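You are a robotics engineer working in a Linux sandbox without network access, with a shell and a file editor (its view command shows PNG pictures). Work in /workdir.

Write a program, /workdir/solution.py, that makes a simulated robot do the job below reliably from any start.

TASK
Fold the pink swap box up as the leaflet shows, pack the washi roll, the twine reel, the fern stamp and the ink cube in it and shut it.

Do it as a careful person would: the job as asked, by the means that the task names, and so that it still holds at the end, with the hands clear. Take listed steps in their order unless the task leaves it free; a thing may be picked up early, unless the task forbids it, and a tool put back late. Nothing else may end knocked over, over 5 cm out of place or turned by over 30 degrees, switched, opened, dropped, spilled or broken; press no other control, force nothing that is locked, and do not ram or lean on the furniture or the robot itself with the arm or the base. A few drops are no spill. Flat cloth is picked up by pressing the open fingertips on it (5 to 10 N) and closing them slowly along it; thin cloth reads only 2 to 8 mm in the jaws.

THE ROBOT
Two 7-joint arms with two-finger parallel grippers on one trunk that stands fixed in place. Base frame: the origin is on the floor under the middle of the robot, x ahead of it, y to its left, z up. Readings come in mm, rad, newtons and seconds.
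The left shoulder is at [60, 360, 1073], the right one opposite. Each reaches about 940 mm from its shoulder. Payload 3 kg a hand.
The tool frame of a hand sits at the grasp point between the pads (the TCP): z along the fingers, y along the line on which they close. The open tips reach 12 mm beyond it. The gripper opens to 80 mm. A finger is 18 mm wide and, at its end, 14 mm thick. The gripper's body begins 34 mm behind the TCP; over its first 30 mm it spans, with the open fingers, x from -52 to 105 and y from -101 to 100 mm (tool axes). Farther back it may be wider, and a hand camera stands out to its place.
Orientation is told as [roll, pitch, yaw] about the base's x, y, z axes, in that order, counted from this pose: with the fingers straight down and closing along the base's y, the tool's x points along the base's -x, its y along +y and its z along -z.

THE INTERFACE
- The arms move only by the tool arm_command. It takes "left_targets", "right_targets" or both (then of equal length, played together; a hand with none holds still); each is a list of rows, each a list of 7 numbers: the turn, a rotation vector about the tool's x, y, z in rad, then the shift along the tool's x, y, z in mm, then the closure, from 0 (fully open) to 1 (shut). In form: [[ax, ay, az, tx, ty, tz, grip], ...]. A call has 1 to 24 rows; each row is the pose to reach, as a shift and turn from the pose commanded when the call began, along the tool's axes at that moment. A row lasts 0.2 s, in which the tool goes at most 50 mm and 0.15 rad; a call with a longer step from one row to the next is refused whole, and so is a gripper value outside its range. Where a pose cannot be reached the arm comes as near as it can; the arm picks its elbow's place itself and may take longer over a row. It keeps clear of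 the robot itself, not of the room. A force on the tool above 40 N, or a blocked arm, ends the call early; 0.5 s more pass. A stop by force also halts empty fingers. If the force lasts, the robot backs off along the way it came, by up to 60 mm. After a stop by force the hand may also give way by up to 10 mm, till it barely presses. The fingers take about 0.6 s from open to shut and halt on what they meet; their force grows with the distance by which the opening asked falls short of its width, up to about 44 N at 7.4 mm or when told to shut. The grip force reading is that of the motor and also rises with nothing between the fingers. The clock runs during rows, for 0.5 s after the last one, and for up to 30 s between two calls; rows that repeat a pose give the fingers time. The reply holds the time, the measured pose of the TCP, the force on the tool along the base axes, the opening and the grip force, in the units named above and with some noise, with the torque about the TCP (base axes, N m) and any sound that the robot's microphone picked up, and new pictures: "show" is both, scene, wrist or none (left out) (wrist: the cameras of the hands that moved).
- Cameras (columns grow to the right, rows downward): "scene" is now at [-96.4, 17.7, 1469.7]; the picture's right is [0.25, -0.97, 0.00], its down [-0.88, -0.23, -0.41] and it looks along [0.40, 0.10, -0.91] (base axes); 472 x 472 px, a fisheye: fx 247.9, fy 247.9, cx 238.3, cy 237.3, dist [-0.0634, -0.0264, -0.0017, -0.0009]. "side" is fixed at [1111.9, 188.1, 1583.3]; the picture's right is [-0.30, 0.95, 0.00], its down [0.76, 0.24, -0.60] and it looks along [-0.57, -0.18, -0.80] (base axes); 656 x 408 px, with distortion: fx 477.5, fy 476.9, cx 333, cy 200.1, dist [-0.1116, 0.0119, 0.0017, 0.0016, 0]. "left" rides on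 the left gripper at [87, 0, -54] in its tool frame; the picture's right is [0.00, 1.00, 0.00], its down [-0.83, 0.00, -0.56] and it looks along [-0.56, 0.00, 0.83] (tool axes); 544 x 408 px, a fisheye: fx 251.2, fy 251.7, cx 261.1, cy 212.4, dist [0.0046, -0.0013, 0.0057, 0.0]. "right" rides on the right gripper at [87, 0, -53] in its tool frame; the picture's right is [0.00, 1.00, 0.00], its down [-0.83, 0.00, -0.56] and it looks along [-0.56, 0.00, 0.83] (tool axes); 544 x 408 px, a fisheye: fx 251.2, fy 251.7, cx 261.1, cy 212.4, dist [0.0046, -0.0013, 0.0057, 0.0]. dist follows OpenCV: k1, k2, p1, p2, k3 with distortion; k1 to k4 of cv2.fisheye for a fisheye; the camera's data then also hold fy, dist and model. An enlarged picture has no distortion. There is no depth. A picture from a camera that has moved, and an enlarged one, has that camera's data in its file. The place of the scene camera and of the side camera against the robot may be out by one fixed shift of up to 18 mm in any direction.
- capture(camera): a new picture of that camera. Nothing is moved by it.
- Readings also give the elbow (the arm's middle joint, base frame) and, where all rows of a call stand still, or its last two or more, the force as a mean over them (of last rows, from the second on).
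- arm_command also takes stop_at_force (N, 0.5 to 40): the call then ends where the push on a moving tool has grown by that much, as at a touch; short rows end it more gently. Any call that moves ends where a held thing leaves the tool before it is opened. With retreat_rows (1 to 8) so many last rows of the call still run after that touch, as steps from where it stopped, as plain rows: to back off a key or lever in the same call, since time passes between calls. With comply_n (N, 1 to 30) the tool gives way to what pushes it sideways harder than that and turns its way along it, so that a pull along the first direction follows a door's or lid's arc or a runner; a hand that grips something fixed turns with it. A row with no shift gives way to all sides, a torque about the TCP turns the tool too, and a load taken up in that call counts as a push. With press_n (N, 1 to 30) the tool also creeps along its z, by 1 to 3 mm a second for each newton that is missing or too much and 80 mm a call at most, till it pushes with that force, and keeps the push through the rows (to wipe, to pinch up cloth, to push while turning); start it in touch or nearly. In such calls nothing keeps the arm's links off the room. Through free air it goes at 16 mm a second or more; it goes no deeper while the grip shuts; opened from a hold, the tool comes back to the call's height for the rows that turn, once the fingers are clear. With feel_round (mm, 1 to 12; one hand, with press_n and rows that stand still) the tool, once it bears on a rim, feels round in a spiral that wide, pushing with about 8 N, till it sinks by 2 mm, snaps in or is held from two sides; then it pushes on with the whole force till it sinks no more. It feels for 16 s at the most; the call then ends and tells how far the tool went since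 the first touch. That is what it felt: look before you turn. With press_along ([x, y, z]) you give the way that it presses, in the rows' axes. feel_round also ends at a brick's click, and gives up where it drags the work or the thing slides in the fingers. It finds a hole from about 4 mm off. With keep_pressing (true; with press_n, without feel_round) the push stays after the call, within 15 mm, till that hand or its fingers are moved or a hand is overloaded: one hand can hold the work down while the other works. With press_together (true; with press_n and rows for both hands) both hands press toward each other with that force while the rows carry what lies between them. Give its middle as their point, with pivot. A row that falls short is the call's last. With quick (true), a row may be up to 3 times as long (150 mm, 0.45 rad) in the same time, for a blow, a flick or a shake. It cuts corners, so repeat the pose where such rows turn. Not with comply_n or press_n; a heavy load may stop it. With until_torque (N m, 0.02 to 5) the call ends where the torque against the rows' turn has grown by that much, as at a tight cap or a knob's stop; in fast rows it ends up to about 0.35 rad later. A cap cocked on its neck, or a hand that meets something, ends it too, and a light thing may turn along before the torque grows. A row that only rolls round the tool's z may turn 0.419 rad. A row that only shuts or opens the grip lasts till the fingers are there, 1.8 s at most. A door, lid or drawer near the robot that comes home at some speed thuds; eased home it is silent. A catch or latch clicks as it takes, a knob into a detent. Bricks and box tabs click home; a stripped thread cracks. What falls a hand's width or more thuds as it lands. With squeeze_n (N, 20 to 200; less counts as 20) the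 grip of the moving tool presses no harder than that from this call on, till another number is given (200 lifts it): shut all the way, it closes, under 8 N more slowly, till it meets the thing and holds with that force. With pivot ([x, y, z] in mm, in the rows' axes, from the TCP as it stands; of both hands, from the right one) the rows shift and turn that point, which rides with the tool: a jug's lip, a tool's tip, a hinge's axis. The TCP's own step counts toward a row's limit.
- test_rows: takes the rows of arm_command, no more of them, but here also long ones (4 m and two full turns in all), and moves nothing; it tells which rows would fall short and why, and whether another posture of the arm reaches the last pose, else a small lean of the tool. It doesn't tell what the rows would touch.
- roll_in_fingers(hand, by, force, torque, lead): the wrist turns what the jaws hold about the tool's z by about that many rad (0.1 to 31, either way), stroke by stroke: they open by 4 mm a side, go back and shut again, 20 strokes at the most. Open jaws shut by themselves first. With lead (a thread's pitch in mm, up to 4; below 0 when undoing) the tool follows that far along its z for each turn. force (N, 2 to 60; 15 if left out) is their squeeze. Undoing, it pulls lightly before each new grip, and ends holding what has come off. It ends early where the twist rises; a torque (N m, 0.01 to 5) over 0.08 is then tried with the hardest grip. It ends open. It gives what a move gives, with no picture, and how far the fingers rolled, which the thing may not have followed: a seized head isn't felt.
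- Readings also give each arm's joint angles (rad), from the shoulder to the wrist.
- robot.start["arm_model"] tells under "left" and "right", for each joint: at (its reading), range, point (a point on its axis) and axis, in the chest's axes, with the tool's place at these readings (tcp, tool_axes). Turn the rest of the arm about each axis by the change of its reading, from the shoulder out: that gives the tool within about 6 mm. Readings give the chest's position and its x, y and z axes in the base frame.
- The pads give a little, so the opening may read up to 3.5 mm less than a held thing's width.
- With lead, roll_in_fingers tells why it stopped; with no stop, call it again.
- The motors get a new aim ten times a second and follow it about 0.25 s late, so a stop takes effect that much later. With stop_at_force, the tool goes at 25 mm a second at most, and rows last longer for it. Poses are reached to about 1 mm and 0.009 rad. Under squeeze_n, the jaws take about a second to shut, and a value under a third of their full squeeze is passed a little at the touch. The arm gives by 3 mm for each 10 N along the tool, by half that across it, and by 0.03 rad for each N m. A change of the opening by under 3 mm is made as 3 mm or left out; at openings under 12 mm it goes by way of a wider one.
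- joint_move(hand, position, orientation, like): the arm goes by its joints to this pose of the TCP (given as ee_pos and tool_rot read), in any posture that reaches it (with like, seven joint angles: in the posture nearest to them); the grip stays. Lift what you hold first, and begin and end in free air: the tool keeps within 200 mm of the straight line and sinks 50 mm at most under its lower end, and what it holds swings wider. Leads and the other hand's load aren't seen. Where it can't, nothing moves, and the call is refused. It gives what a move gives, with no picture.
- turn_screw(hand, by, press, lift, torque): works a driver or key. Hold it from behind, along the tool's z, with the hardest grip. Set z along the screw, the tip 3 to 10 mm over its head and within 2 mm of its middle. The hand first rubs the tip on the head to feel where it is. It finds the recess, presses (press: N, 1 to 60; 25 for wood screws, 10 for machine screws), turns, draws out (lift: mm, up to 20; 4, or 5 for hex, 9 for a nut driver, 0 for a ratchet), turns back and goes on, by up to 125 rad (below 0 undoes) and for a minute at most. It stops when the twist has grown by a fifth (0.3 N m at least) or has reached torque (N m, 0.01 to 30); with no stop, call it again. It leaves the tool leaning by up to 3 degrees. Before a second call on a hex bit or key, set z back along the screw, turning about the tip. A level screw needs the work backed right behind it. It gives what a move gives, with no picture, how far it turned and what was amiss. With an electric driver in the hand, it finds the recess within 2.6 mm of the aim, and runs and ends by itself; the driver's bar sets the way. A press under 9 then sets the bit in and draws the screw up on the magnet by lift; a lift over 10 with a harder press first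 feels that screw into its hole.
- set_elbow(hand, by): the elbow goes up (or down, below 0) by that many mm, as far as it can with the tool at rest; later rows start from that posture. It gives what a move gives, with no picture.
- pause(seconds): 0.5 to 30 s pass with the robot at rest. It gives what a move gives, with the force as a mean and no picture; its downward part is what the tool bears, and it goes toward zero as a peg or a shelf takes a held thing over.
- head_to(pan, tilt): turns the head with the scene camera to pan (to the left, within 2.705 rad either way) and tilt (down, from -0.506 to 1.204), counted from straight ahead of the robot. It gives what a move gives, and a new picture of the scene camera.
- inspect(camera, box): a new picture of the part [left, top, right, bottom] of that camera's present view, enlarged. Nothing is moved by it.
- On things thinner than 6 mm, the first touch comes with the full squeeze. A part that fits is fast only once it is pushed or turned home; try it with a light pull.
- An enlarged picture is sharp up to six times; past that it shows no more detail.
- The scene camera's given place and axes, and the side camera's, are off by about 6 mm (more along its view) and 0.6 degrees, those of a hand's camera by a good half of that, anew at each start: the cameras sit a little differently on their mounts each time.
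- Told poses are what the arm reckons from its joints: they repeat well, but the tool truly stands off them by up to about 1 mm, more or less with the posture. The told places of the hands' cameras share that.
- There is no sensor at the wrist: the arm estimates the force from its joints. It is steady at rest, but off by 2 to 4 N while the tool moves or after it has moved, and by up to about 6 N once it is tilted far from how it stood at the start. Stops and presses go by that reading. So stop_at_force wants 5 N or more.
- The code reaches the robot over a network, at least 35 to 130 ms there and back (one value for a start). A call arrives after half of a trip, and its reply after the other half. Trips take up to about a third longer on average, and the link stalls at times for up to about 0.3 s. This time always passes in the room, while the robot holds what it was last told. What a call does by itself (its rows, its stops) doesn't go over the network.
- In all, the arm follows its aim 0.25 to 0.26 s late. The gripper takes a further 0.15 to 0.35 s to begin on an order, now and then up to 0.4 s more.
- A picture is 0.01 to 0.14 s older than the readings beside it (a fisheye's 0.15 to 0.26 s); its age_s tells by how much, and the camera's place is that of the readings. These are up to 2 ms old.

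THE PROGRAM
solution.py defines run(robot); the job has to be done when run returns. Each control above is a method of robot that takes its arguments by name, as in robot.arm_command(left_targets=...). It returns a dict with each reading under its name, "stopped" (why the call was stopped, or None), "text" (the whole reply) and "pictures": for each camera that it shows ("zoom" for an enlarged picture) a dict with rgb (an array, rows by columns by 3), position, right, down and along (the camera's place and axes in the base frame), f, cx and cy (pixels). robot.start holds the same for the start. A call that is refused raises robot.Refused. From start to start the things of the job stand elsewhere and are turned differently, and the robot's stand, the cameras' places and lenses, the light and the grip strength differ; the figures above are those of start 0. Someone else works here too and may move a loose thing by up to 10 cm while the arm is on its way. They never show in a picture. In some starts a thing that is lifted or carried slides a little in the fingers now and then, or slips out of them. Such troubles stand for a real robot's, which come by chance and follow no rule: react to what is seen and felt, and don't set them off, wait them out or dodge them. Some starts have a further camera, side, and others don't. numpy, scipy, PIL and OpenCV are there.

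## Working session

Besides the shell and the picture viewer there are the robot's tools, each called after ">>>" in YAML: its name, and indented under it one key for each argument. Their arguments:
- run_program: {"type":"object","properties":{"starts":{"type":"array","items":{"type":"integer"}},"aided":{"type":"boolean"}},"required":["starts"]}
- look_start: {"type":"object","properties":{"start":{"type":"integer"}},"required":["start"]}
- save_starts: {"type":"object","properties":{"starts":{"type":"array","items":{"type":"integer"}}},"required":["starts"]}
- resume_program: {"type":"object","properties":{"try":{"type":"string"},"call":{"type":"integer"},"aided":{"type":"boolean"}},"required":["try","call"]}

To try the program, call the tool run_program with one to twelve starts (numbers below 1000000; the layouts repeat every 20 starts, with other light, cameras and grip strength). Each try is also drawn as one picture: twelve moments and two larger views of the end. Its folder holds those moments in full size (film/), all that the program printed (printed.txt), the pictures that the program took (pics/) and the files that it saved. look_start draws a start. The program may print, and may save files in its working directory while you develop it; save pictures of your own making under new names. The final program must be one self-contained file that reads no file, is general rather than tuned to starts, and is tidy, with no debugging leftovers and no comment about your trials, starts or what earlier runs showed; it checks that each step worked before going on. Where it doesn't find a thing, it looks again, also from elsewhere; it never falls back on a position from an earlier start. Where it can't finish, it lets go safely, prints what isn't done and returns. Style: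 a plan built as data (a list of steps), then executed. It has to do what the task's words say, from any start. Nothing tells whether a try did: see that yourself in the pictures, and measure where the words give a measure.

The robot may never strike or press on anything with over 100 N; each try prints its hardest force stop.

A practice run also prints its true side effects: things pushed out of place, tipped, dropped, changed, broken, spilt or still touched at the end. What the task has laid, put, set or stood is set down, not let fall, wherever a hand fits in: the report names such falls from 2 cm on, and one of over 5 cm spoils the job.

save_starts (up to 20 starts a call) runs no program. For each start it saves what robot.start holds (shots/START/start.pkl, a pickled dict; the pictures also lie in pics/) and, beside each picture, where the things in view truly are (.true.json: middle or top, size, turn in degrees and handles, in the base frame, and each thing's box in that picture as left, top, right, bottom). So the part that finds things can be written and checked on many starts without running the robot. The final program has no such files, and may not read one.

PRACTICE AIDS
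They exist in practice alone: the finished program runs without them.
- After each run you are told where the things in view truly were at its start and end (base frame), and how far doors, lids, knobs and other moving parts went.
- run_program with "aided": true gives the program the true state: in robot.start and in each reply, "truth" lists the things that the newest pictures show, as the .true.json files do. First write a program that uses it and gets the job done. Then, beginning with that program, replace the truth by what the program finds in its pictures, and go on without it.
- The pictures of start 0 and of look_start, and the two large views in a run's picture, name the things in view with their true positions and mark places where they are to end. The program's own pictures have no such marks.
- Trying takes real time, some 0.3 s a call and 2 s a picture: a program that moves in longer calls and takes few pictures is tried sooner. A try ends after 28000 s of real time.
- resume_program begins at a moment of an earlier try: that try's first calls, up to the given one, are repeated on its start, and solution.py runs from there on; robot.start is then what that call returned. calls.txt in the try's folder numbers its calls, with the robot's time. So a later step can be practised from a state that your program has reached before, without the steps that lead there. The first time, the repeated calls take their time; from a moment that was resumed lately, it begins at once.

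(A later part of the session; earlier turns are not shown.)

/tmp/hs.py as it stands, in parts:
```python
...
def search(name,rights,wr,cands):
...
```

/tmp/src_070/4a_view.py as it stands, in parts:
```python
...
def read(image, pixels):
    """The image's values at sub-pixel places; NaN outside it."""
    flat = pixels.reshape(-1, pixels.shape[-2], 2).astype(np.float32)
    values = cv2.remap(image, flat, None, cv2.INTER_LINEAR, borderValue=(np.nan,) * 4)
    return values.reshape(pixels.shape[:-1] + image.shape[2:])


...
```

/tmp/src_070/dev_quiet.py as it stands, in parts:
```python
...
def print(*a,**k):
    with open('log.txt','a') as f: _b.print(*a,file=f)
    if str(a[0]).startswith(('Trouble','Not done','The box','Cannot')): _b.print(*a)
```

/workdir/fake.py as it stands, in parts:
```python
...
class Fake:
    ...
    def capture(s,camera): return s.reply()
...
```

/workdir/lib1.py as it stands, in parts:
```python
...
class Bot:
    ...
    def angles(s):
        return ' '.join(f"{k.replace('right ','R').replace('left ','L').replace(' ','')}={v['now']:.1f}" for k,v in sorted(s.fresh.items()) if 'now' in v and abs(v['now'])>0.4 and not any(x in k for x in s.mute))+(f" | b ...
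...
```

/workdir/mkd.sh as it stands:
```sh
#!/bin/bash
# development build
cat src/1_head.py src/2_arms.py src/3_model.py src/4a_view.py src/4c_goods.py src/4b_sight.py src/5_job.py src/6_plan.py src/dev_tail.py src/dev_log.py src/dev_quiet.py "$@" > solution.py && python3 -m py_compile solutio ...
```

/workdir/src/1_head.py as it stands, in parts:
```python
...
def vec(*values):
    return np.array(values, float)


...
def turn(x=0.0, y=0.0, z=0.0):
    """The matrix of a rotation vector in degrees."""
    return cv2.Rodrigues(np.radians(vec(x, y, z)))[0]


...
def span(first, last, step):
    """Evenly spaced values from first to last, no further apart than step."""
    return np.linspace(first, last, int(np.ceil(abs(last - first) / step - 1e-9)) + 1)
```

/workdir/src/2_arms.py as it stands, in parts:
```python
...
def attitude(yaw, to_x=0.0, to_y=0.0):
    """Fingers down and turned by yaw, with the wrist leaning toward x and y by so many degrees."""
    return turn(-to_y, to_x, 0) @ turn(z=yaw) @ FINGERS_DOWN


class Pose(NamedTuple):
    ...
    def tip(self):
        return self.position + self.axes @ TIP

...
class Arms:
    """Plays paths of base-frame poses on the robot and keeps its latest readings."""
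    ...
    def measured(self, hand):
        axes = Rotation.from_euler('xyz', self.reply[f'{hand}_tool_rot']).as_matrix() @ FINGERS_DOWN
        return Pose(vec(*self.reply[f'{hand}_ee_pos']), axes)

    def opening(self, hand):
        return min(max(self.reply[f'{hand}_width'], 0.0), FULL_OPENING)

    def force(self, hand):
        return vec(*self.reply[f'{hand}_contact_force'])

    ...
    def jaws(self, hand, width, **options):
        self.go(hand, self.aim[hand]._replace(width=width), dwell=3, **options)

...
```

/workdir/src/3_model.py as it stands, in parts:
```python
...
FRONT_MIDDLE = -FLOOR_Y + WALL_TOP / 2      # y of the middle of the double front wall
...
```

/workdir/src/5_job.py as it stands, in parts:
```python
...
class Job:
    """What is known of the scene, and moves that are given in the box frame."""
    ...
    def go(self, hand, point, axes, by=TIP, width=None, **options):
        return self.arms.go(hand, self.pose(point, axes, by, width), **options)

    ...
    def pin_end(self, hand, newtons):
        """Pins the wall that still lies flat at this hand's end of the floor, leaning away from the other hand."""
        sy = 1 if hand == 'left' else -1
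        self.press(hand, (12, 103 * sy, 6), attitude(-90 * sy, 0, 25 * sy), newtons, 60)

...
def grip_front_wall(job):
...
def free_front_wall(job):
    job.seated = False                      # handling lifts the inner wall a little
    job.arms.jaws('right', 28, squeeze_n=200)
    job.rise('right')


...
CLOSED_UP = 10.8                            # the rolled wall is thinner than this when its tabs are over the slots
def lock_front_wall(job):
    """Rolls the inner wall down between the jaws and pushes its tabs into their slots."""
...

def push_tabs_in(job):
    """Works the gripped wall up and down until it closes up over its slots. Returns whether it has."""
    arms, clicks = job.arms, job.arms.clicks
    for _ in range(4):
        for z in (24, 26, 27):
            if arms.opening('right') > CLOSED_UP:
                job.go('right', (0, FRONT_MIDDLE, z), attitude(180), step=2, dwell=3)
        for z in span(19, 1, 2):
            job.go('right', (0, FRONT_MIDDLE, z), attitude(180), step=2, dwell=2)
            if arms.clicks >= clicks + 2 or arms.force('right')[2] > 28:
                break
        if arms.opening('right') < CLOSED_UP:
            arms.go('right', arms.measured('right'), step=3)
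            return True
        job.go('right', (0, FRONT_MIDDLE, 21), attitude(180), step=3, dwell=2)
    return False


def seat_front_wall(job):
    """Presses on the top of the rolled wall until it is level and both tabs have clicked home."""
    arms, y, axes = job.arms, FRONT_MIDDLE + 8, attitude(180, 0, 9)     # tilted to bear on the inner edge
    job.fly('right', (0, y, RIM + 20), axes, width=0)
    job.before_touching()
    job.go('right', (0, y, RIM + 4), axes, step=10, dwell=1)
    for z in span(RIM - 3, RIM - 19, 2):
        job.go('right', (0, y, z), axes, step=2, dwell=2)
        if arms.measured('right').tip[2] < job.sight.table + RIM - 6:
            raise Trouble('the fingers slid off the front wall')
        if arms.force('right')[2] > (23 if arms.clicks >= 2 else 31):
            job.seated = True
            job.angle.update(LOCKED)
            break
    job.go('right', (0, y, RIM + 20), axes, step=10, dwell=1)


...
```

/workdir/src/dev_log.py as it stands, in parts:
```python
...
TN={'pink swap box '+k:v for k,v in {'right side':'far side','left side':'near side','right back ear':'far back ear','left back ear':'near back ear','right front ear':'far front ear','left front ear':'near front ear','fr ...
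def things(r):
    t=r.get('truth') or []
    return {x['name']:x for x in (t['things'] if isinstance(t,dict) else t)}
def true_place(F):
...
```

View /workdir/my/a.png

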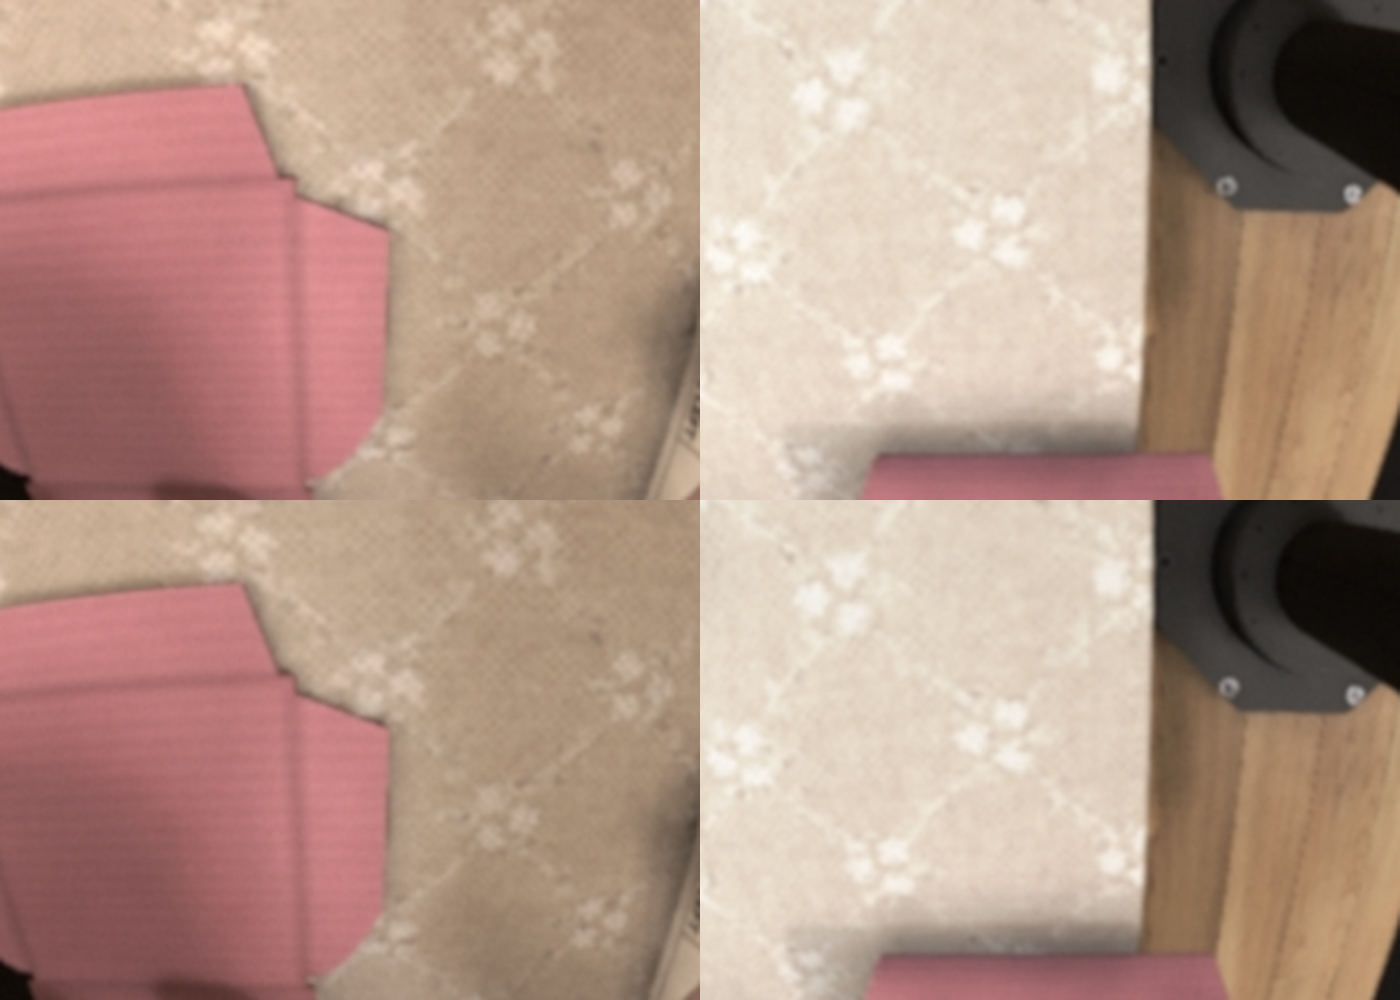

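```bash
cd /workdir; cat > /tmp/dev_lock.py <<'EOF'
SHOW=('front wall','wall top','inner wall','far front ear','near front ear','far side','near side')
_m2=Arms.move
def m2(self,paths,*a,**k):
    import traceback
    fr=[f for f in traceback.extract_stack()[:-1] if f.name not in('go','move','fly','jaws','bear','rise','press')][-1]
    try: return _m2(self,paths,*a,**k)
    finally:
        F=things(self.robot.capture(camera='scene'))
        T={TN[k]:v['now'] for k,v in F.items() if k in TN}; tp=true_place(F) if 'pink swap box' in F else None
        TRACE[-1]=re.sub(r' q\S+','',TRACE[-1].replace(' m2:',' '+fr.name[:6]+':'))+' | '+str(None if tp is None else tp-CUR[0].sight.place)+' '+' '.join(f'{T[k]:.0f}' if k in T else '-' for k in SHOW)
        open('trace.txt','w').write('\n'.join(TRACE))
Arms.move=m2
Job.before_touching=lambda s:None
def run(robot):
    job=Job(robot); s=job.sight
    m=job.arms.measured('right')
    best=min(np.arange(-20,20,0.01),key=lambda a:np.abs(turn(z=a)@attitude(180,0,-20)-m.axes).sum())
    p=m.tip-turn(z=best)@(0,-160,0)
    F=things(robot.capture(camera='scene'))
    s.place=vec(*p[:2],best); s.table=F['pink swap box']['centre'][2]
    _b.print(s.place,m.tip,true_place(F),F['pink swap box'])
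    s.table=m.tip[2]-100
    s.angles.update({TN[k]:v['now'] for k,v in F.items() if k in TN})
    _b.print(s.angles)
    lock_front_wall(job)
    seat_front_wall(job)
EOF
./mkd.sh /tmp/dev_lock.py
```

```text
(no output)
```

>>> resume_program:
  try: "runs/073_start75905"
  call: 345
  aided: true

```text
start 75905: the program ran to its end; ended at 699 s after 139 calls; force stops 0; side effects: swap box back is still touched; picture: runs/078_start75905/film.png
truly, at the start (base frame, mm): pink swap box middle [502.0, 80.0, 761.0], turned -1.0 degrees; washi roll middle [419.0, -237.0, 774.0], turned 30.0 degrees; pink swap box inside top [502.0, 82.0, 763.0], turned -1.0 degrees; twine reel middle [488.0, -197.0, 779.0], turned 30.0 degrees; fern stamp middle [459.0, -307.0, 775.0], turned 34.0 degrees; ink cube middle [528.0, -267.0, 774.0], turned 25.0 degrees; cream goods tray middle [474.0, -252.0, 766.0], turned 30.0 degrees; pink swap box left side middle [406.0, 82.0, 761.0], turned to 0.0 degrees (shut 90.0, open 0.0); pink swap box left front ear middle [404.0, -20.0, 761.0], turned to -0.0 degrees (shut 90.0, open 0.0); pink swap box front wall middle [500.0, -20.0, 761.0], turned to -0.0 degrees (shut 90.0, open 0.0); pink swap box left back ear middle [409.0, 182.0, 761.0], turned to 0.0 degrees (shut 90.0, open 0.0); pink swap box wall top middle [499.0, -45.0, 761.0], turned to 0.0 degrees (shut 90.0, open 0.0); pink swap box inner wall middle [499.0, -70.0, 761.0], turned to 0.0 degrees (shut 90.0, open 0.0); pink swap box back wall middle [504.0, 181.0, 761.0], turned to -0.0 degrees (shut 90.0, open 0.0); journal cover middle [732.0, -285.0, 799.0], turned to -0.0 degrees (shut 0.0, open 192.0); pink swap box right side middle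 [598.0, 78.0, 761.0], turned to 0.0 degrees (shut 90.0, open 0.0)
truly, at the end (base frame, mm): pink swap box middle [395.0, 172.0, 761.0], turned -2.0 degrees; washi roll middle [419.0, -237.0, 774.0], turned 30.0 degrees; pink swap box inside top [395.0, 173.0, 763.0], turned -2.0 degrees; twine reel middle [488.0, -197.0, 779.0], turned 30.0 degrees; fern stamp middle [459.0, -307.0, 775.0], turned 34.0 degrees; ink cube middle [528.0, -267.0, 774.0], turned 25.0 degrees; pink swap box back wall middle [399.0, 272.0, 761.0], turned to -0.0 degrees (shut 90.0, open 0.0); pink swap box wall top middle [393.0, 96.0, 805.0], turned to 89.6 degrees (shut 90.0, open 0.0); pink swap box right back ear middle [448.0, 246.0, 783.0], turned to 88.4 degrees (shut 90.0, open 0.0); pink swap box inner wall middle [393.0, 99.0, 783.0], turned to 89.5 degrees (shut 90.0, open 0.0); pink swap box front wall middle [392.0, 92.0, 783.0], turned to 89.3 degrees (shut 90.0, open 0.0); pink swap box left back ear middle [348.0, 251.0, 783.0], turned to 86.0 degrees (shut 90.0, open 0.0); pink swap box left front ear middle [345.0, 97.0, 783.0], turned to 89.5 degrees (shut 90.0, open 0.0); pink swap box right front ear middle [440.0, 94.0, 783.0], turned to 89.5 degrees (shut 90.0, open 0.0); pink swap box lid middle [403.0, 368.0, 761.0], turned to 0.0 degrees (shut 90.0, open 0.0); pink swap box left side middle [321.0, 174.0, 783.0], turned to 89.2 degrees (shut 90.0, open 0.0)
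truly, parts that move: pink swap box left side turns from 90 (shut) to 0 (open) degrees: 0 at the start, 0 to 140.9 on the way, 89.2 at the end; pink swap box left front ear turns from 90 (shut) to 0 (open) degrees: -0 at the start, -13.7 to 149.6 on the way, 89.5 at the end; pink swap box front wall turns from 90 (shut) to 0 (open) degrees: -0 at the start, -0 to 90.7 on the way, 89.3 at the end; pink swap box left back ear turns from 90 (shut) to 0 (open) degrees: 0 at the start, -13.7 to 153.5 on the way, 86 at the end; pink swap box wall top turns from 90 (shut) to 0 (open) degrees: 0 at the start, 0 to 97.8 on the way, 89.6 at the end; pink swap box inner wall turns from 90 (shut) to 0 (open) degrees: 0 at the start, 0 to 109.5 on the way, 89.5 at the end; pink swap box back wall turns from 90 (shut) to 0 (open) degrees: -0 at the start, -1 to 3.8 on the way, -0 at the end; journal cover turns from 0 (shut) to 192 (open) degrees: -0 at the start, -0 to -0 on the way, -0 at the end
[395.  171.2  -2.1] [389.1  11.3 860.9] [395.  172.7  -2.3] {'name': 'pink swap box', 'centre': [395.0, 173.0, 762.0], 'size': [148.0, 158.0, 3.0], 'yaw': -2.0, 'tilt': 0, 'foot_top_z': [760.0, 763.0]}
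{'front wall': 45.9, 'wall top': 45.6, 'inner wall': 6.2, 'back wall': 0.0, 'lid': 0.0, 'tuck': 0.0, 'far side': 84.4, 'near side': 84.2, 'far front ear': 87.6, 'near front ear': 87.5, 'far back ear': 0.0, 'near back ear': 0.0, 'far wing': 0.2, 'near wing': 0.0}
```

```bash
cd /workdir; cut -c1-190 runs/078_start75905/trace.txt
```

```text
596.7 lock_f:1833 r [  -0.  -159.8  149.9] F[ 0.  -0.8  0. ] w49.9  | [-0.1  1.7  0. ] 46 46 6 88 88 - 84
597.8 lock_f:1833 r [  -0.1 -159.7  149.6] F[-0.1 -0.9 -0.1] w49.9  | [-0.1  1.7  0. ] 46 46 6 88 88 - 84
599.0 lock_f:1833 r [  -0.3 -159.8   99.7] F[ 0.2 -0.2 -1.1] w49.9  | [ 0.   1.5 -0.2] 46 46 6 88 88 84 84
600.6 pin_en:1833 l [ 11.5 102.9 150. ] F[2.8 2.3 0.3] w59.8  | [ 0.   1.7 -0.2] 46 46 6 88 88 84 -
601.9 pin_en:1833 l [ 11.3 103.3  61. ] F[ 1.7  0.3 -0.6] w59.8  | [ 0.   1.7 -0.2] 46 46 6 88 88 84 -
603.3 pin_en:1833 l [ 12.4 103.2  12.4] F[0.3 1.4 0.4] w59.8  | [ 0.   1.7 -0.2] 46 46 6 - 88 84 -
605.1 pin_en:1833 l [ 12.7 102.7   6.3] F[1.5 1.  0.1] w60.0 stopped in row 5 (left hand): the force on the tool changed by as much | [ 0.   1.9 -0. ] 46 46 6 - 88 84 -
607.1 pin_en:1833 l [ 12.7 102.6   5.9] F[-1.8 -0.5 15.5] w60.0  | [ 0.   1.9 -0. ] 46 46 6 - 88 84 -
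608.8 lock_f:1833 r [   0.  -151.6   51.8] F[-0.1 -0.  -1.7] w49.9  | [ 0.   1.8 -0.1] 46 46 6 88 88 - -
611.6 lock_f:1833 r [  -0.5 -123.2   60.4] F[ 0.  -0.9 -0.8] w46.8  | [ 0.   1.8 -0.1] 59 46 6 88 88 - -
615.3 lock_f:1833 r [ -0.7 -76.8  49.5] F[ 0.5 -0.8  0.6] w58.9  | [-0.   1.7 -0. ] 88 60 9 92 92 - 84
617.1 lock_f:1833 r [ -0.6 -63.4  45.9] F[-0.4 -1.3  3.1] w36.1  | [-0.   1.7 -0. ] 88 71 12 95 95 - 84
619.0 lock_f:1833 r [ -0.2 -64.4  33. ] F[0.2 0.2 2.7] w33.8  | [-0.   1.7 -0. ] 86 94 16 91 91 - 90
620.8 lock_f:1833 r [  0.3 -66.5  18.8] F[-0.2  1.1  3.8] w25.6  | [-0.   1.7 -0. ] 88 98 48 90 90 - 90
622.7 lock_f:1833 r [ -0.  -68.7  19.6] F[-0.6  4.2 -0.6] w22.1  | [-0.   1.7 -0. ] 88 98 56 90 90 - 90
624.1 lock_f:1833 r [ -0.5 -70.4  20.6] F[ 0.2  3.3 -1.1] w19.1  | [-0.   1.7 -0. ] 88 96 62 90 90 - 90
625.6 lock_f:1833 r [ -0.4 -70.   21.5] F[ 0.5  7.3 -1.7] w18.4  | [-0.   1.7 -0. ] 88 96 62 90 90 - 90
627.0 lock_f:1833 r [ -0.8 -70.8  22.9] F[ 1.7  8.4 -1.5] w17.8  | [-0.   0.7 -0. ] 88 95 64 90 90 - 90
628.5 lock_f:1833 r [ -0.9 -71.3  23. ] F[ 2.1 10.8 -2. ] w17.7  | [-0.   0.7 -0. ] 88 94 65 90 90 - 90
630.1 push_t:1833 r [ -0.6 -72.   24.7] F[ 1.2 10.2 -2.3] w17.4  | [-0.  -0.3 -0. ] 88 93 67 90 90 - 90
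631.6 push_t:1833 r [ -0.5 -71.8  26. ] F[ 0.2  9.9 -2.8] w17.1  | [-0.  -0.3 -0. ] 88 92 68 90 90 - 90
633.0 push_t:1833 r [ -0.6 -72.1  28.1] F[-0.1  8.6 -1.5] w15.9  | [-0.  -0.3 -0. ] 88 88 75 90 90 - 90
634.9 push_t:1833 r [ -0.5 -73.3  21.5] F[-0.8  4.7  3. ] w16.3  | [-0.  -0.3 -0. ] 89 87 76 90 90 - 89
636.1 push_t:1833 r [ -0.4 -73.3  21.2] F[-1.8  4.   6.3] w16.2  | [-0.  -0.3 -0. ] 89 86 77 90 90 - 89
637.4 push_t:1833 r [ -0.4 -73.1  21.3] F[-3.3  2.6 11.4] w16.1  | [-0.  -0.3 -0. ] 89 85 78 90 90 - 89
638.6 push_t:1833 r [ -0.4 -73.   21.3] F[-4.5  0.6 16.1] w16.1  | [-0.  -0.3 -0. ] 89 84 78 90 90 - 89
639.9 push_t:1833 r [ -0.4 -72.8  21.3] F[-5.6 -1.1 20.8] w16.1  | [-0.  -0.3 -0. ] 90 84 79 90 90 - 89
641.1 push_t:1833 r [ -0.4 -72.8  21.4] F[-6.6 -2.9 26.2] w15.9  | [-0.  -0.3 -0. ] 90 83 80 90 90 - 89
642.4 push_t:1833 r [ -0.4 -72.8  21.4] F[-5.2 -3.2 29.7] w15.9  | [-0.  -0.3 -0. ] 90 82 80 90 90 - 89
644.4 push_t:1833 r [ -0.6 -73.6  22.9] F[-1.1  5.1  1.7] w14.7  | [-0.  -0.3 -0. ] 89 81 86 90 90 - 88
646.6 push_t:1833 r [ -0.3 -74.2  24.3] F[-0.3  4.9 -0.6] w13.3  | [-0.  -0.3 -0. ] 89 76 93 90 90 - 88
648.7 push_t:1833 r [ -0.4 -73.9  26.1] F[-0.2  5.4 -1.2] w12.9  | [-0.  -0.3 -0. ] 89 75 95 90 90 - 88
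650.2 push_t:1833 r [ -0.3 -74.5  27. ] F[ 0.2  5.9 -1.9] w12.2  | [-0.  -0.3 -0. ] 89 73 99 90 90 - 88
652.0 push_t:1833 r [ -0.3 -74.9  21.6] F[-2.5  1.   4.2] w12.3  | [ 0.2 -0.2  0.3] 90 72 100 90 90 - 88
653.3 push_t:1833 r [ -0.4 -74.7  21.6] F[-4.  -0.8 10. ] w12.2  | [ 0.2 -0.2  0.3] 90 72 100 90 90 - 88
654.5 push_t:1833 r [ -0.4 -74.5  21.6] F[-5.  -2.5 14.6] w12.2  | [ 0.2 -0.2  0.3] 90 71 101 91 91 - 88
655.7 push_t:1833 r [ -0.3 -74.6  21.1] F[-5.  -0.8 15.3] w12.2  | [ 0.2 -0.2  0.3] 90 71 101 91 91 - 88
657.0 push_t:1833 r [  0.5 -74.6  19. ] F[-2.4 -2.2 16.3] w12.4  | [ 0.2 -0.2  0.3] 90 71 101 91 91 - 88
658.2 push_t:1833 r [  0.6 -74.5  17.2] F[-1.9 -0.9 17.2] w12.8  | [ 0.3 -0.4  0.1] 90 72 101 90 90 88 -
659.5 push_t:1833 r [  0.9 -74.4  15.4] F[-1.4 -2.4 18.3] w12.8  | [ 0.3 -0.4  0.1] 90 71 101 91 91 88 -
660.7 push_t:1833 r [  1.1 -74.6  13.9] F[-2.2 -1.1 18.4] w12.8  | [ 0.3 -0.4  0.1] 90 71 102 90 90 88 -
662.0 push_t:1833 r [  1.2 -74.5  11.7] F[-0.2 -0.6 18.3] w12.8  | [ 0.3 -0.4  0.1] 90 71 102 90 90 88 -
663.2 push_t:1833 r [  1.1 -74.5   9.9] F[-0.1 -2.6 17.8] w12.8  | [ 0.3 -0.4  0.1] 90 71 103 90 90 88 -
665.7 push_t:1833 r [ -0.1 -74.5  19.9] F[ 0.3  5.4 -3.2] w10.2  | [ 0.  -0.3 -0.2] 90 70 110 90 90 88 -
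666.9 push_t:1833 r [  0.1 -74.8  18.8] F[ 2.9  6.8 -3.2] w10.2  | [ 0.  -0.3 -0.2] 90 71 109 90 90 88 -
668.2 push_t:1833 r [ -0.  -75.   16.2] F[ 1.3  3.8 -2.9] w9.9  | [ 0.  -0.3 -0.2] 90 72 109 90 90 88 -
669.4 push_t:1833 r [ -0.1 -75.5  14.7] F[ 1.4  3.7 -2.4] w9.8  | [ 0.  -0.3 -0.2] 90 72 108 90 90 88 -
670.7 push_t:1833 r [ -0.2 -75.8  12.2] F[ 1.   3.4 -1.7] w9.4  | [ 0.  -0.3 -0.2] 90 72 108 90 90 88 -
671.9 push_t:1833 r [ -0.1 -75.9  10.8] F[ 0.6  0.9 -1.1] w9.4  | [ 0.  -0.3 -0.2] 90 73 107 90 90 88 -
673.1 push_t:1833 r [ -0.1 -76.1   9.4] F[ 0.  -0.2  1.1] w9.4  | [ 0.  -0.3 -0.2] 90 74 106 90 90 88 -
674.4 push_t:1833 r [  0.  -76.    9.3] F[-0.6 -1.1  4.1] w9.4  | [ 0.  -0.3 -0.2] 90 75 105 90 90 88 -
675.6 push_t:1833 r [  0.1 -76.2   7.8] F[-0.6 -2.4  6. ] w9.4  | [ 0.  -0.3 -0.2] 90 80 100 90 90 89 -
676.9 push_t:1833 r [  0.2 -76.1   5.2] F[ 0.3 -2.6  6.1] w9.4 heard: click, click | [ 0.  -0.3 -0.2] 90 80 100 90 90 89 -
677.8 push_t:1833 r [  0.2 -76.1   5.1] F[ 1.4 -0.2 -0.1] w9.4  | [ 0.  -0.3 -0.2] 90 80 100 90 90 89 -
679.6 lock_f:1833 r [  0.  -76.3   5.3] F[-0.2 -0.6 -0.1] w39.4  | [ 0.  -0.3 -0.2] 89 80 99 90 90 89 -
681.0 lock_f:1833 r [ -0.  -76.9  70.2] F[-0.4 -0.6 -1.6] w39.4  | [ 0.  -0.2 -0.1] 89 80 99 90 90 - -
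682.7 lock_f:1833 r [ -20.5 -169.4   99.4] F[ 0.2  0.2 -0.1] w39.4  | [ 0.  -0.3 -0.2] 89 80 99 - 90 89 -
683.9 seat_f:1833 r [ -19.8 -170.2  149.6] F[-0.6  0.4  0. ] w39.4  | [ 0.  -0.4 -0.1] 89 80 - - - 89 89
685.8 seat_f:1833 r [ -0.3 -67.2 149.7] F[-0.2 -1.  -0.2] w0.0  | [ 0.1 -0.2  0.1] - 80 99 - - 89 89
687.0 seat_f:1833 r [  0.4 -67.7  66.7] F[ 0.6 -0.3  0. ] w0.0  | [ 0.  -0.1 -0. ] 89 80 99 90 90 89 -
688.3 seat_f:1833 r [ -0.  -68.2  50.5] F[ 0.7 -0.6 -0.3] w0.0  | [-0.  -0.3 -0. ] 89 80 99 90 90 - 89
690.1 seat_f:1833 r [ -0.2 -67.4  44.6] F[ 0.5 -0.9  3.5] w0.0  | [-0.  -0.3 -0. ] 89 80 99 90 90 - 89
691.4 seat_f:1833 r [ -0.3 -67.7  44.2] F[-0.2 -1.7  6.5] w0.0  | [-0.  -0.3 -0. ] 90 80 99 90 90 - 89
692.6 seat_f:1833 r [ -0.3 -66.9  43.6] F[-1.1 -1.8  9.8] w0.0  | [-0.   0.   0.1] 90 80 99 91 91 - 89
693.9 seat_f:1833 r [ -0.3 -66.9  43.2] F[-2.3 -2.5 13.3] w0.0  | [-0.   0.   0.1] 91 80 99 91 91 - 89
695.1 seat_f:1833 r [ -0.2 -66.7  42.4] F[-3.7 -3.6 16.3] w0.0  | [-0.   0.   0.1] 91 84 95 91 91 - 89
696.4 seat_f:1833 r [  0.1 -66.7  41.5] F[-4.7 -5.3 19.5] w0.0  | [-0.   0.3  0.1] 91 88 91 91 91 - 89
697.6 seat_f:1833 r [  0.1 -66.7  41. ] F[-4.9 -6.6 24.3] w0.0  | [-0.   0.3  0.1] 91 90 90 91 91 - 89
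699.3 seat_f:1833 r [ -0.  -68.1  66.2] F[0.3 0.2 0.1] w0.0  | [-0.   0.3  0.1] 89 90 90 90 90 - 89
```

```bash
cd /workdir; for f in $(ls -d runs/06[0-8]_*/trace.txt runs/05*/trace.txt 2>/dev/null); do python3 - "$f" <<'EOF'
import sys,re
L=open(sys.argv[1]).read().split('\n')
p=[l for l in L if 'push_tabs_in' in l]
if p:
    out=[]
    for l in L:
        if 'click' in l:
            m=re.search(r'^\S+ (\w+):\d+ \w \[(.*?)\] F\[(.*?)\] w(\S+)',l)
            out.append(f"{m.group(1)[:4]} z{m.group(2).split()[2]} F{m.group(3).split()[2]} w{m.group(4)} x{l.count('click')}")
    m=re.search(r'\[(.*?)\] F\[(.*?)\] w(\S+)',p[-2])
    print(sys.argv[1][5:-10],len(p),'end z',m.group(1).split()[2],'F',m.group(2).split()[2],'w',m.group(3),'|',' ; '.join(out))
EOF
done
```

```text
059_start122 14 end z 14.9 F 8. w 9.2 | seat z46.2 F7.4 w0.0 x2
059_start134 160 end z 22.7 F 17.6 w 15.0 | 
059_start150 21 end z 17. F 12.2 w 9.2 | seat z46.4 F6.6 w0.0 x2
059_start166 160 end z 21.4 F 17.7 w 15.0 | 
060_start125 14 end z 6. F 11.7 w 10.6 | seat z45.4 F4.9 w0.0 x2
060_start134 6 end z 18.4 F 14.1 w 9.6 | push z18.4 F14.1 w9.6 x2
060_start166 4 end z 19.2 F 9.8 w 9.6 | push z19.2 F9.8 w9.6 x2
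065_start128 4 end z 20.4 F 12. w 9.6 | push z20.4 F12. w9.6 x2
068_start132 9 end z 14.6 F 9.5 w 9.7 | push z14.6 F9.5 w9.7 x2
068_start136 8 end z 12.5 F 12.8 w 9.5 | push z12.5 F12.8 w9.5 x2
068_start137 9 end z 10.5 F 11.5 w 9.5 | push z10.5 F11.5 w9.5 x2
068_start138 7 end z 20.2 F 20.6 w 9.5 | push z20.2 F20.6 w9.5 x2
068_start139 7 end z 21.3 F 23.6 w 9.5 | push z21.3 F23.6 w9.5 x2
068_start140 20 end z 14.2 F 5.9 w 9.6 | push z14.2 F5.9 w9.6 x2
068_start149 5 end z 20.1 F 13.3 w 9.7 | push z20.1 F13.3 w9.7 x2
068_start151 5 end z 21. F 18.7 w 9.5 | push z21. F18.7 w9.5 x2
```

```bash
cd /workdir; ls runs/*/trace.txt | wc -l; for f in $(ls -d runs/0[5-6]*/trace.txt 2>/dev/null); do python3 - "$f" <<'EOF'
import sys,re
L=open(sys.argv[1]).read().split('\n')
p=[l for l in L if 'lock_front_wall' in l]
if p:
    out=[]
    for l in L:
        if 'click' in l:
            m=re.search(r'^\S+ (\w+):\d+ \w \[(.*?)\] F\[(.*?)\] w(\S+)',l)
            out.append(f"{m.group(1)[:4]} z{m.group(2).split()[2]} F{m.group(3).split()[2]} w{m.group(4)} x{l.count('click')}")
    print(sys.argv[1][5:-10],len(p),' ; '.join(out))
EOF
done | tail -50; grep -h -E "push_tabs|seat_front" runs/060_start125/trace.txt | sed 's/ q[^ ]*//' | cut -c1-150 | head -32
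```

```text
53
053_start0 28 lock z15.2 F12.8 w9.4 x2
056_start123 26 lock z19.3 F12.7 w9.7 x2
056_start144 52 
057_start113 21 push z19.5 F7.6 w9.6 x2
057_start126 59 push z18.6 F8.6 w9.6 x2
057_start135 21 push z16.9 F6.9 w9.6 x2
057_start144 21 push z11.6 F10.6 w9.5 x2
058_start121 16 push z18. F16.9 w9.5 x2
058_start133 15 push z14.9 F9.4 w9.5 x2
058_start146 16 
059_start122 30 seat z46.2 F7.4 w0.0 x2
059_start134 58 
059_start150 44 seat z46.4 F6.6 w0.0 x2
059_start166 58 
060_start125 16 seat z45.4 F4.9 w0.0 x2
060_start127 13 seat z45.2 F5. w0.0 x2
060_start134 16 push z18.4 F14.1 w9.6 x2
060_start166 16 push z19.2 F9.8 w9.6 x2
065_start128 16 push z20.4 F12. w9.6 x2
068_start132 16 push z14.6 F9.5 w9.7 x2
068_start136 16 push z12.5 F12.8 w9.5 x2
068_start137 16 push z10.5 F11.5 w9.5 x2
068_start138 16 push z20.2 F20.6 w9.5 x2
068_start139 16 push z21.3 F23.6 w9.5 x2
068_start140 16 push z14.2 F5.9 w9.6 x2
068_start149 16 push z20.1 F13.3 w9.7 x2
068_start151 16 push z21. F18.7 w9.5 x2
630.5 push_tabs_in:1267 r [ -0.2 -73.9  25.3] F[-0.2  4.5 -0.1] w14.1 
631.9 push_tabs_in:1267 r [ -0.2 -74.1  26.2] F[ 0.7  6.4 -1.3] w13.2 
633.7 push_tabs_in:1267 r [ -0.  -74.2  27.6] F[ 0.5  6.8 -2. ] w12.4 
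635.5 push_tabs_in:1269 r [ -0.1 -75.5  20.3] F[0.4 3.2 1.9] w12.7 
636.6 push_tabs_in:1269 r [  0.2 -75.   19.8] F[-0.6  2.2  7. ] w12.5 
637.8 push_tabs_in:1269 r [  0.2 -75.   19.8] F[-1.5  0.4 11.7] w12.4 
638.9 push_tabs_in:1269 r [  0.2 -74.8  19.8] F[-2.4 -0.6 15.3] w12.3 
640.1 push_tabs_in:1269 r [  0.3 -74.7  19.3] F[-3.4 -2.4 19.8] w12.4 
641.2 push_tabs_in:1269 r [  0.3 -74.9  17.9] F[-3.4 -3.2 20.8] w12.5 
642.5 push_tabs_in:1269 r [  0.9 -74.8  16.3] F[-2.8 -3.3 21.3] w12.7 
643.6 push_tabs_in:1269 r [  0.9 -74.9  15.2] F[-1.9 -3.2 21.9] w12.8 
644.9 push_tabs_in:1269 r [  1.3 -74.5  13.5] F[-2.1 -3.5 22.6] w13.0 
646.1 push_tabs_in:1269 r [  1.8 -76.4   6. ] F[ 0.1 -3.  11.7] w10.6 
647.0 push_tabs_in:1273 r [  1.8 -76.9   5.2] F[ 0.7  0.8 -0.7] w9.3 
667.6 seat_front_wall:1282 r [ -0.3 -67.9 150.3] F[ 0.2 -1.   0.8] w0.0 
668.7 seat_front_wall:1282 r [ -0.1 -68.6  66.3] F[ 0.3 -0.4  0.4] w0.0 
670.0 seat_front_wall:1284 r [  0.  -68.6  50.8] F[-0.   0.5  0.5] w0.0 
671.7 seat_front_wall:1286 r [ -0.  -67.6  45.4] F[-0.3 -0.8  4.9] w0.0 heard: click, click
672.9 seat_front_wall:1286 r [ -0.1 -67.7  44.9] F[-1.4 -0.3  7.8] w0.0 
674.0 seat_front_wall:1286 r [ -0.3 -66.7  44.5] F[-1.8 -0.6 10.9] w0.0 
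675.2 seat_front_wall:1286 r [ -0.2 -66.6  43.7] F[-2.6 -2.7 15.1] w0.0 
676.3 seat_front_wall:1286 r [ -0.1 -66.5  43.1] F[-3.2 -3.7 17.2] w0.0 
677.5 seat_front_wall:1286 r [ -0.1 -66.5  42.6] F[-4.  -5.  20.7] w0.0 
678.6 seat_front_wall:1286 r [ -0.2 -66.7  42.4] F[-4.8 -6.6 25.3] w0.0 
680.2 seat_front_wall:1292 r [  0.1 -68.2  66.5] F[ 1.7 -0.5 -1.1] w0.0 
1099.3 seat_front_wall:1282 r [ -0.5 -68.  149.8] F[ 0.4 -0.2 -0.7] w0.0 
1100.4 seat_front_wall:1282 r [ -0.3 -67.6  66. ] F[-0.9 -1.5  0. ] w0.0 
1101.7 seat_front_wall:1284 r [  0.5 -68.3  49.9] F[-0.7 -1.9  1.1] w0.0 
1103.4 seat_front_wall:1286 r [  0.1 -68.3  45.2] F[-1.7 -2.4  5.2] w0.0 
1104.6 seat_front_wall:1286 r [ -0.  -67.7  44.7] F[-2.4 -2.2  8.2] w0.0 
1105.7 seat_front_wall:1286 r [ -0.1 -67.5  44.4] F[-3.5 -2.3 11.4] w0.0 
1106.9 seat_front_wall:1286 r [  0.  -67.3  43.9] F[-4.7 -3.4 15.2] w0.0 
```

```bash
cd /workdir; python3 - <<'EOF'
p='src/5_job.py'; s=open(p).read()
old=s[s.index("def push_tabs_in(job):"):s.index("    arms, y, axes = job.arms, FRONT_MIDDLE + 8")]
new='''def push_tabs_in(job):
    """Works the gripped wall up and down until it closes up and its tabs click. Returns whether it has closed up."""
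    arms, clicks, closed = job.arms, job.arms.clicks, False

    def slide(z, dwell, width=None):
        job.go('right', (0, FRONT_MIDDLE, z), attitude(180), width=width, step=2, dwell=dwell)

    for stroke in range(5):
        if closed:                          # the fingers have slid to the wall's foot and take a new, firmer hold
            arms.jaws('right', 16)
            slide(22, 1)
            slide(22, 4, width=5)
        elif stroke:
            slide(21, 2)
        for z in (24, 26, 27):
            if arms.opening('right') > CLOSED_UP:
                slide(z, 3)
        for z in span(19, 1, 2):
            slide(z, 2)
            if arms.clicks >= clicks + 2 or arms.force('right')[2] > 28:
                break
        closed = arms.opening('right') < CLOSED_UP
        arms.go('right', arms.measured('right'), step=3)
        if closed and arms.clicks > clicks:
            break
    return closed


def seat_front_wall(job):
    """Presses on the top of the rolled wall until it is level and both tabs have clicked home."""
'''
s=s.replace(old,new)
s=s.replace('''tilted to bear on the inner edge
''','''tilted to bear on the inner edge
    if job.attempt and not arms.clicks:     # the tabs stand on the floor, beside their slots
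        job.pin_end('left', 15)
        grip_front_wall(job)
        push_tabs_in(job)
        free_front_wall(job)
''')
open(p,'w').write(s)
EOF
python3 - <<'EOF'
s=open('/tmp/dev_lock.py').read()
s=s[:s.index('def run(robot)')]+'''def run(robot):
    job=Job(robot); s=job.sight
    F=things(robot.capture(camera='scene'))
    s.place=vec(395,171.2,-2.1); s.table=760.9
    s.angles.update({TN[k]:v['now'] for k,v in F.items() if k in TN})
    job.attempt=1
    seat_front_wall(job)
'''
open('/tmp/dev_lock2.py','w').write(s)
EOF
./mkd.sh /tmp/dev_lock2.py
```

```text
(no output)
```

>>> resume_program:
  try: "runs/073_start75905"
  call: 417
  aided: true

```text
start 75905: the program ran to its end; ended at 741 s after 57 calls; force stops 0; side effects: swap box back is still touched; picture: runs/079_start75905/film.png
truly, at the start (base frame, mm): pink swap box middle [502.0, 80.0, 761.0], turned -1.0 degrees; washi roll middle [419.0, -237.0, 774.0], turned 30.0 degrees; pink swap box inside top [502.0, 82.0, 763.0], turned -1.0 degrees; twine reel middle [488.0, -197.0, 779.0], turned 30.0 degrees; fern stamp middle [459.0, -307.0, 775.0], turned 34.0 degrees; ink cube middle [528.0, -267.0, 774.0], turned 25.0 degrees; cream goods tray middle [474.0, -252.0, 766.0], turned 30.0 degrees; pink swap box left side middle [406.0, 82.0, 761.0], turned to 0.0 degrees (shut 90.0, open 0.0); pink swap box left front ear middle [404.0, -20.0, 761.0], turned to -0.0 degrees (shut 90.0, open 0.0); pink swap box front wall middle [500.0, -20.0, 761.0], turned to -0.0 degrees (shut 90.0, open 0.0); pink swap box left back ear middle [409.0, 182.0, 761.0], turned to 0.0 degrees (shut 90.0, open 0.0); pink swap box wall top middle [499.0, -45.0, 761.0], turned to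 0.0 degrees (shut 90.0, open 0.0); pink swap box inner wall middle [499.0, -70.0, 761.0], turned to 0.0 degrees (shut 90.0, open 0.0); pink swap box back wall middle [504.0, 181.0, 761.0], turned to -0.0 degrees (shut 90.0, open 0.0); journal cover middle [732.0, -285.0, 799.0], turned to -0.0 degrees (shut 0.0, open 192.0); pink swap box right side middle [598.0, 78.0, 761.0], turned to 0.0 degrees (shut 90.0, open 0.0)
truly, at the end (base frame, mm): pink swap box middle [395.0, 172.0, 761.0], turned -2.0 degrees; washi roll middle [419.0, -237.0, 774.0], turned 30.0 degrees; pink swap box inside top [395.0, 173.0, 763.0], turned -2.0 degrees; twine reel middle [488.0, -197.0, 779.0], turned 30.0 degrees; fern stamp middle [459.0, -307.0, 775.0], turned 34.0 degrees; ink cube middle [528.0, -267.0, 774.0], turned 25.0 degrees; pink swap box back wall middle [399.0, 272.0, 761.0], turned to -0.0 degrees (shut 90.0, open 0.0); pink swap box wall top middle [393.0, 96.0, 805.0], turned to 90.1 degrees (shut 90.0, open 0.0); pink swap box right back ear middle [448.0, 246.0, 783.0], turned to 88.4 degrees (shut 90.0, open 0.0); pink swap box inner wall middle [393.0, 99.0, 783.0], turned to 89.0 degrees (shut 90.0, open 0.0); pink swap box front wall middle [392.0, 92.0, 783.0], turned to 89.3 degrees (shut 90.0, open 0.0); pink swap box left back ear middle [348.0, 251.0, 783.0], turned to 86.0 degrees (shut 90.0, open 0.0); pink swap box right front ear middle [440.0, 94.0, 783.0], turned to 89.5 degrees (shut 90.0, open 0.0); pink swap box left front ear middle [345.0, 97.0, 783.0], turned to 89.5 degrees (shut 90.0, open 0.0); pink swap box lid middle [403.0, 368.0, 762.0], turned to 0.1 degrees (shut 90.0, open 0.0); pink swap box right side middle [470.0, 169.0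, 783.0], turned to 89.2 degrees (shut 90.0, open 0.0)
truly, parts that move: pink swap box left side turns from 90 (shut) to 0 (open) degrees: 0 at the start, 0 to 90.3 on the way, 88.6 at the end; pink swap box left front ear turns from 90 (shut) to 0 (open) degrees: -0 at the start, -0 to 97.3 on the way, 89.5 at the end; pink swap box front wall turns from 90 (shut) to 0 (open) degrees: -0 at the start, -0 to 90.7 on the way, 89.3 at the end; pink swap box left back ear turns from 90 (shut) to 0 (open) degrees: 0 at the start, 0 to 86 on the way, 86 at the end; pink swap box wall top turns from 90 (shut) to 0 (open) degrees: 0 at the start, 0 to 97.9 on the way, 90.1 at the end; pink swap box inner wall turns from 90 (shut) to 0 (open) degrees: 0 at the start, 0 to 110.3 on the way, 89 at the end; pink swap box back wall turns from 90 (shut) to 0 (open) degrees: -0 at the start, -0.1 to 2.7 on the way, -0 at the end; journal cover turns from 0 (shut) to 192 (open) degrees: -0 at the start, -0 to -0 on the way, -0 at the end
```

```bash
cd /workdir; cut -c1-170 $(ls -d runs/*75905 | tail -1)/trace.txt
```

```text
698.7 pin_en:1848 l [ 11.5 103.6 150.3] F[ 1.4  0.7 -1.9] w60.0  | [ 0.   0.7 -0.2] 90 71 106 90 90 88 -
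699.9 pin_en:1848 l [ 10.9 103.3  61.1] F[1.6 0.3 1.4] w60.0  | [-0.   0.6 -0.1] 90 71 - - - 88 88
701.4 pin_en:1848 l [ 12.4 102.9  11.8] F[0.4 0.1 2.6] w60.0  | [-0.   0.6 -0.2] - 71 106 - - 88 88
703.0 pin_en:1848 l [ 12.5 102.9   6.4] F[-0.3  0.7  2.1] w60.0 stopped in row 5 (left hand): the force on the tool changed by as much | [-0.   0.6 -0.2] - 70 106 - - 88 
705.0 pin_en:1848 l [ 12.6 102.8   6. ] F[-3.1 -0.3 14.8] w60.1  | [-0.   0.6 -0.2] - 70 106 - - 88 88
708.7 grip_f:1848 r [  0.4 -76.2 149.4] F[-0.1 -0.9  0.7] w29.8  | [-0.   0.6 -0.2] - 70 105 - - 88 88
709.9 grip_f:1848 r [ -0.1 -76.3  70.2] F[ 0.  -0.4 -0.5] w29.8  | [ 0.   0.8 -0.1] 89 70 105 90 90 - -
712.4 grip_f:1848 r [  0.3 -76.1  23.3] F[-0.9  0.5  0.1] w29.8  | [ 0.   0.7 -0.2] 89 70 105 90 90 88 -
714.3 grip_f:1848 r [  0.1 -75.7  23.5] F[-0.3  3.1  0. ] w9.3  | [ 0.  -0.1 -0. ] 90 70 110 90 90 88 -
715.9 slide:1848 r [  0.1 -75.6  23.5] F[-2.8 -2.  11. ] w9.3  | [ 0.  -0.1 -0. ] 90 70 110 90 90 88 -
717.2 slide:1848 r [  0.  -75.6  23.4] F[-3.3 -2.9 15.3] w9.3  | [ 0.  -0.1 -0. ] 90 70 110 90 90 88 -
718.5 slide:1848 r [  0.1 -75.4  22.9] F[-4.7 -4.5 19.5] w9.4  | [ 0.  -0.1 -0. ] 91 74 106 90 90 88 -
719.8 slide:1848 r [  0.1 -75.6  22.4] F[-6.1 -4.  21.9] w9.4 heard: click, click | [ 0.  -0.1 -0. ] 90 80 101 90 90 89 -
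721.2 push_t:1848 r [  0.1 -75.8  22.3] F[-0.2  1.4  0.1] w9.4  | [ 0.  -0.1 -0. ] 90 80 101 90 90 89 -
723.1 free_f:1848 r [  0.  -76.   22.5] F[-0.4  0.6 -0.1] w27.4  | [-0.  -0.3 -0. ] 89 79 100 90 90 - 89
724.9 free_f:1848 r [  0.9 -75.7 149.5] F[-0.4 -0.9 -0.8] w27.4  | [ 0.  -0.2  0.1] - 79 100 - - 89 89
726.2 seat_f:1848 r [ -0.2 -67.6 150.2] F[-0.4 -1.  -0.5] w0.0  | [ 0.  -0.2  0.1] - 79 100 - - 89 89
727.4 seat_f:1848 r [ -0.9 -68.1  66.3] F[-0.2  0.3  0.3] w0.0  | [-0.  -0.3 -0. ] 89 79 100 90 90 - 89
728.7 seat_f:1848 r [  0.2 -67.8  50.4] F[ 0.5  0.5 -0.4] w0.0  | [-0.  -0.3 -0. ] 89 79 100 90 90 - 89
730.5 seat_f:1848 r [  0.2 -67.5  44.9] F[ 0.4 -1.1  3.6] w0.0  | [ 0.  -0.1 -0. ] 90 79 100 90 90 89 -
731.8 seat_f:1848 r [  0.4 -67.4  44.2] F[-0.1 -1.5  6.9] w0.0  | [ 0.  -0.1 -0. ] 90 79 100 90 90 89 -
733.0 seat_f:1848 r [  0.4 -67.3  43.7] F[-2.1 -3.6 10.9] w0.0  | [ 0.  -0.1 -0. ] 91 79 100 91 91 89 -
734.3 seat_f:1848 r [  0.4 -67.3  43.3] F[-2.5 -4.8 13.9] w0.0  | [ 0.  -0.1 -0. ] 91 80 99 91 91 89 -
735.5 seat_f:1848 r [  0.4 -67.   42.3] F[-2.7 -5.8 16.9] w0.0  | [ 0.   0.1 -0.1] 91 84 95 91 91 89 -
736.8 seat_f:1848 r [  0.6 -67.   41.8] F[-3.5 -4.8 18.8] w0.0  | [ 0.   0.1 -0.1] 91 88 91 90 90 89 -
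738.0 seat_f:1848 r [  0.6 -67.   41.4] F[-4.4 -6.1 22.6] w0.0  | [ 0.   0.1 -0.1] 91 89 90 90 90 89 -
739.3 seat_f:1848 r [  0.7 -66.9  41. ] F[-5.4 -7.4 26. ] w0.0  | [ 0.   0.4 -0.1] 91 90 89 90 90 89 -
740.9 seat_f:1848 r [  0.3 -68.1  66.1] F[-0.4  1.3 -0.3] w0.0  | [ 0.   0.4 -0.1] 89 90 89 90 90 89 -
```

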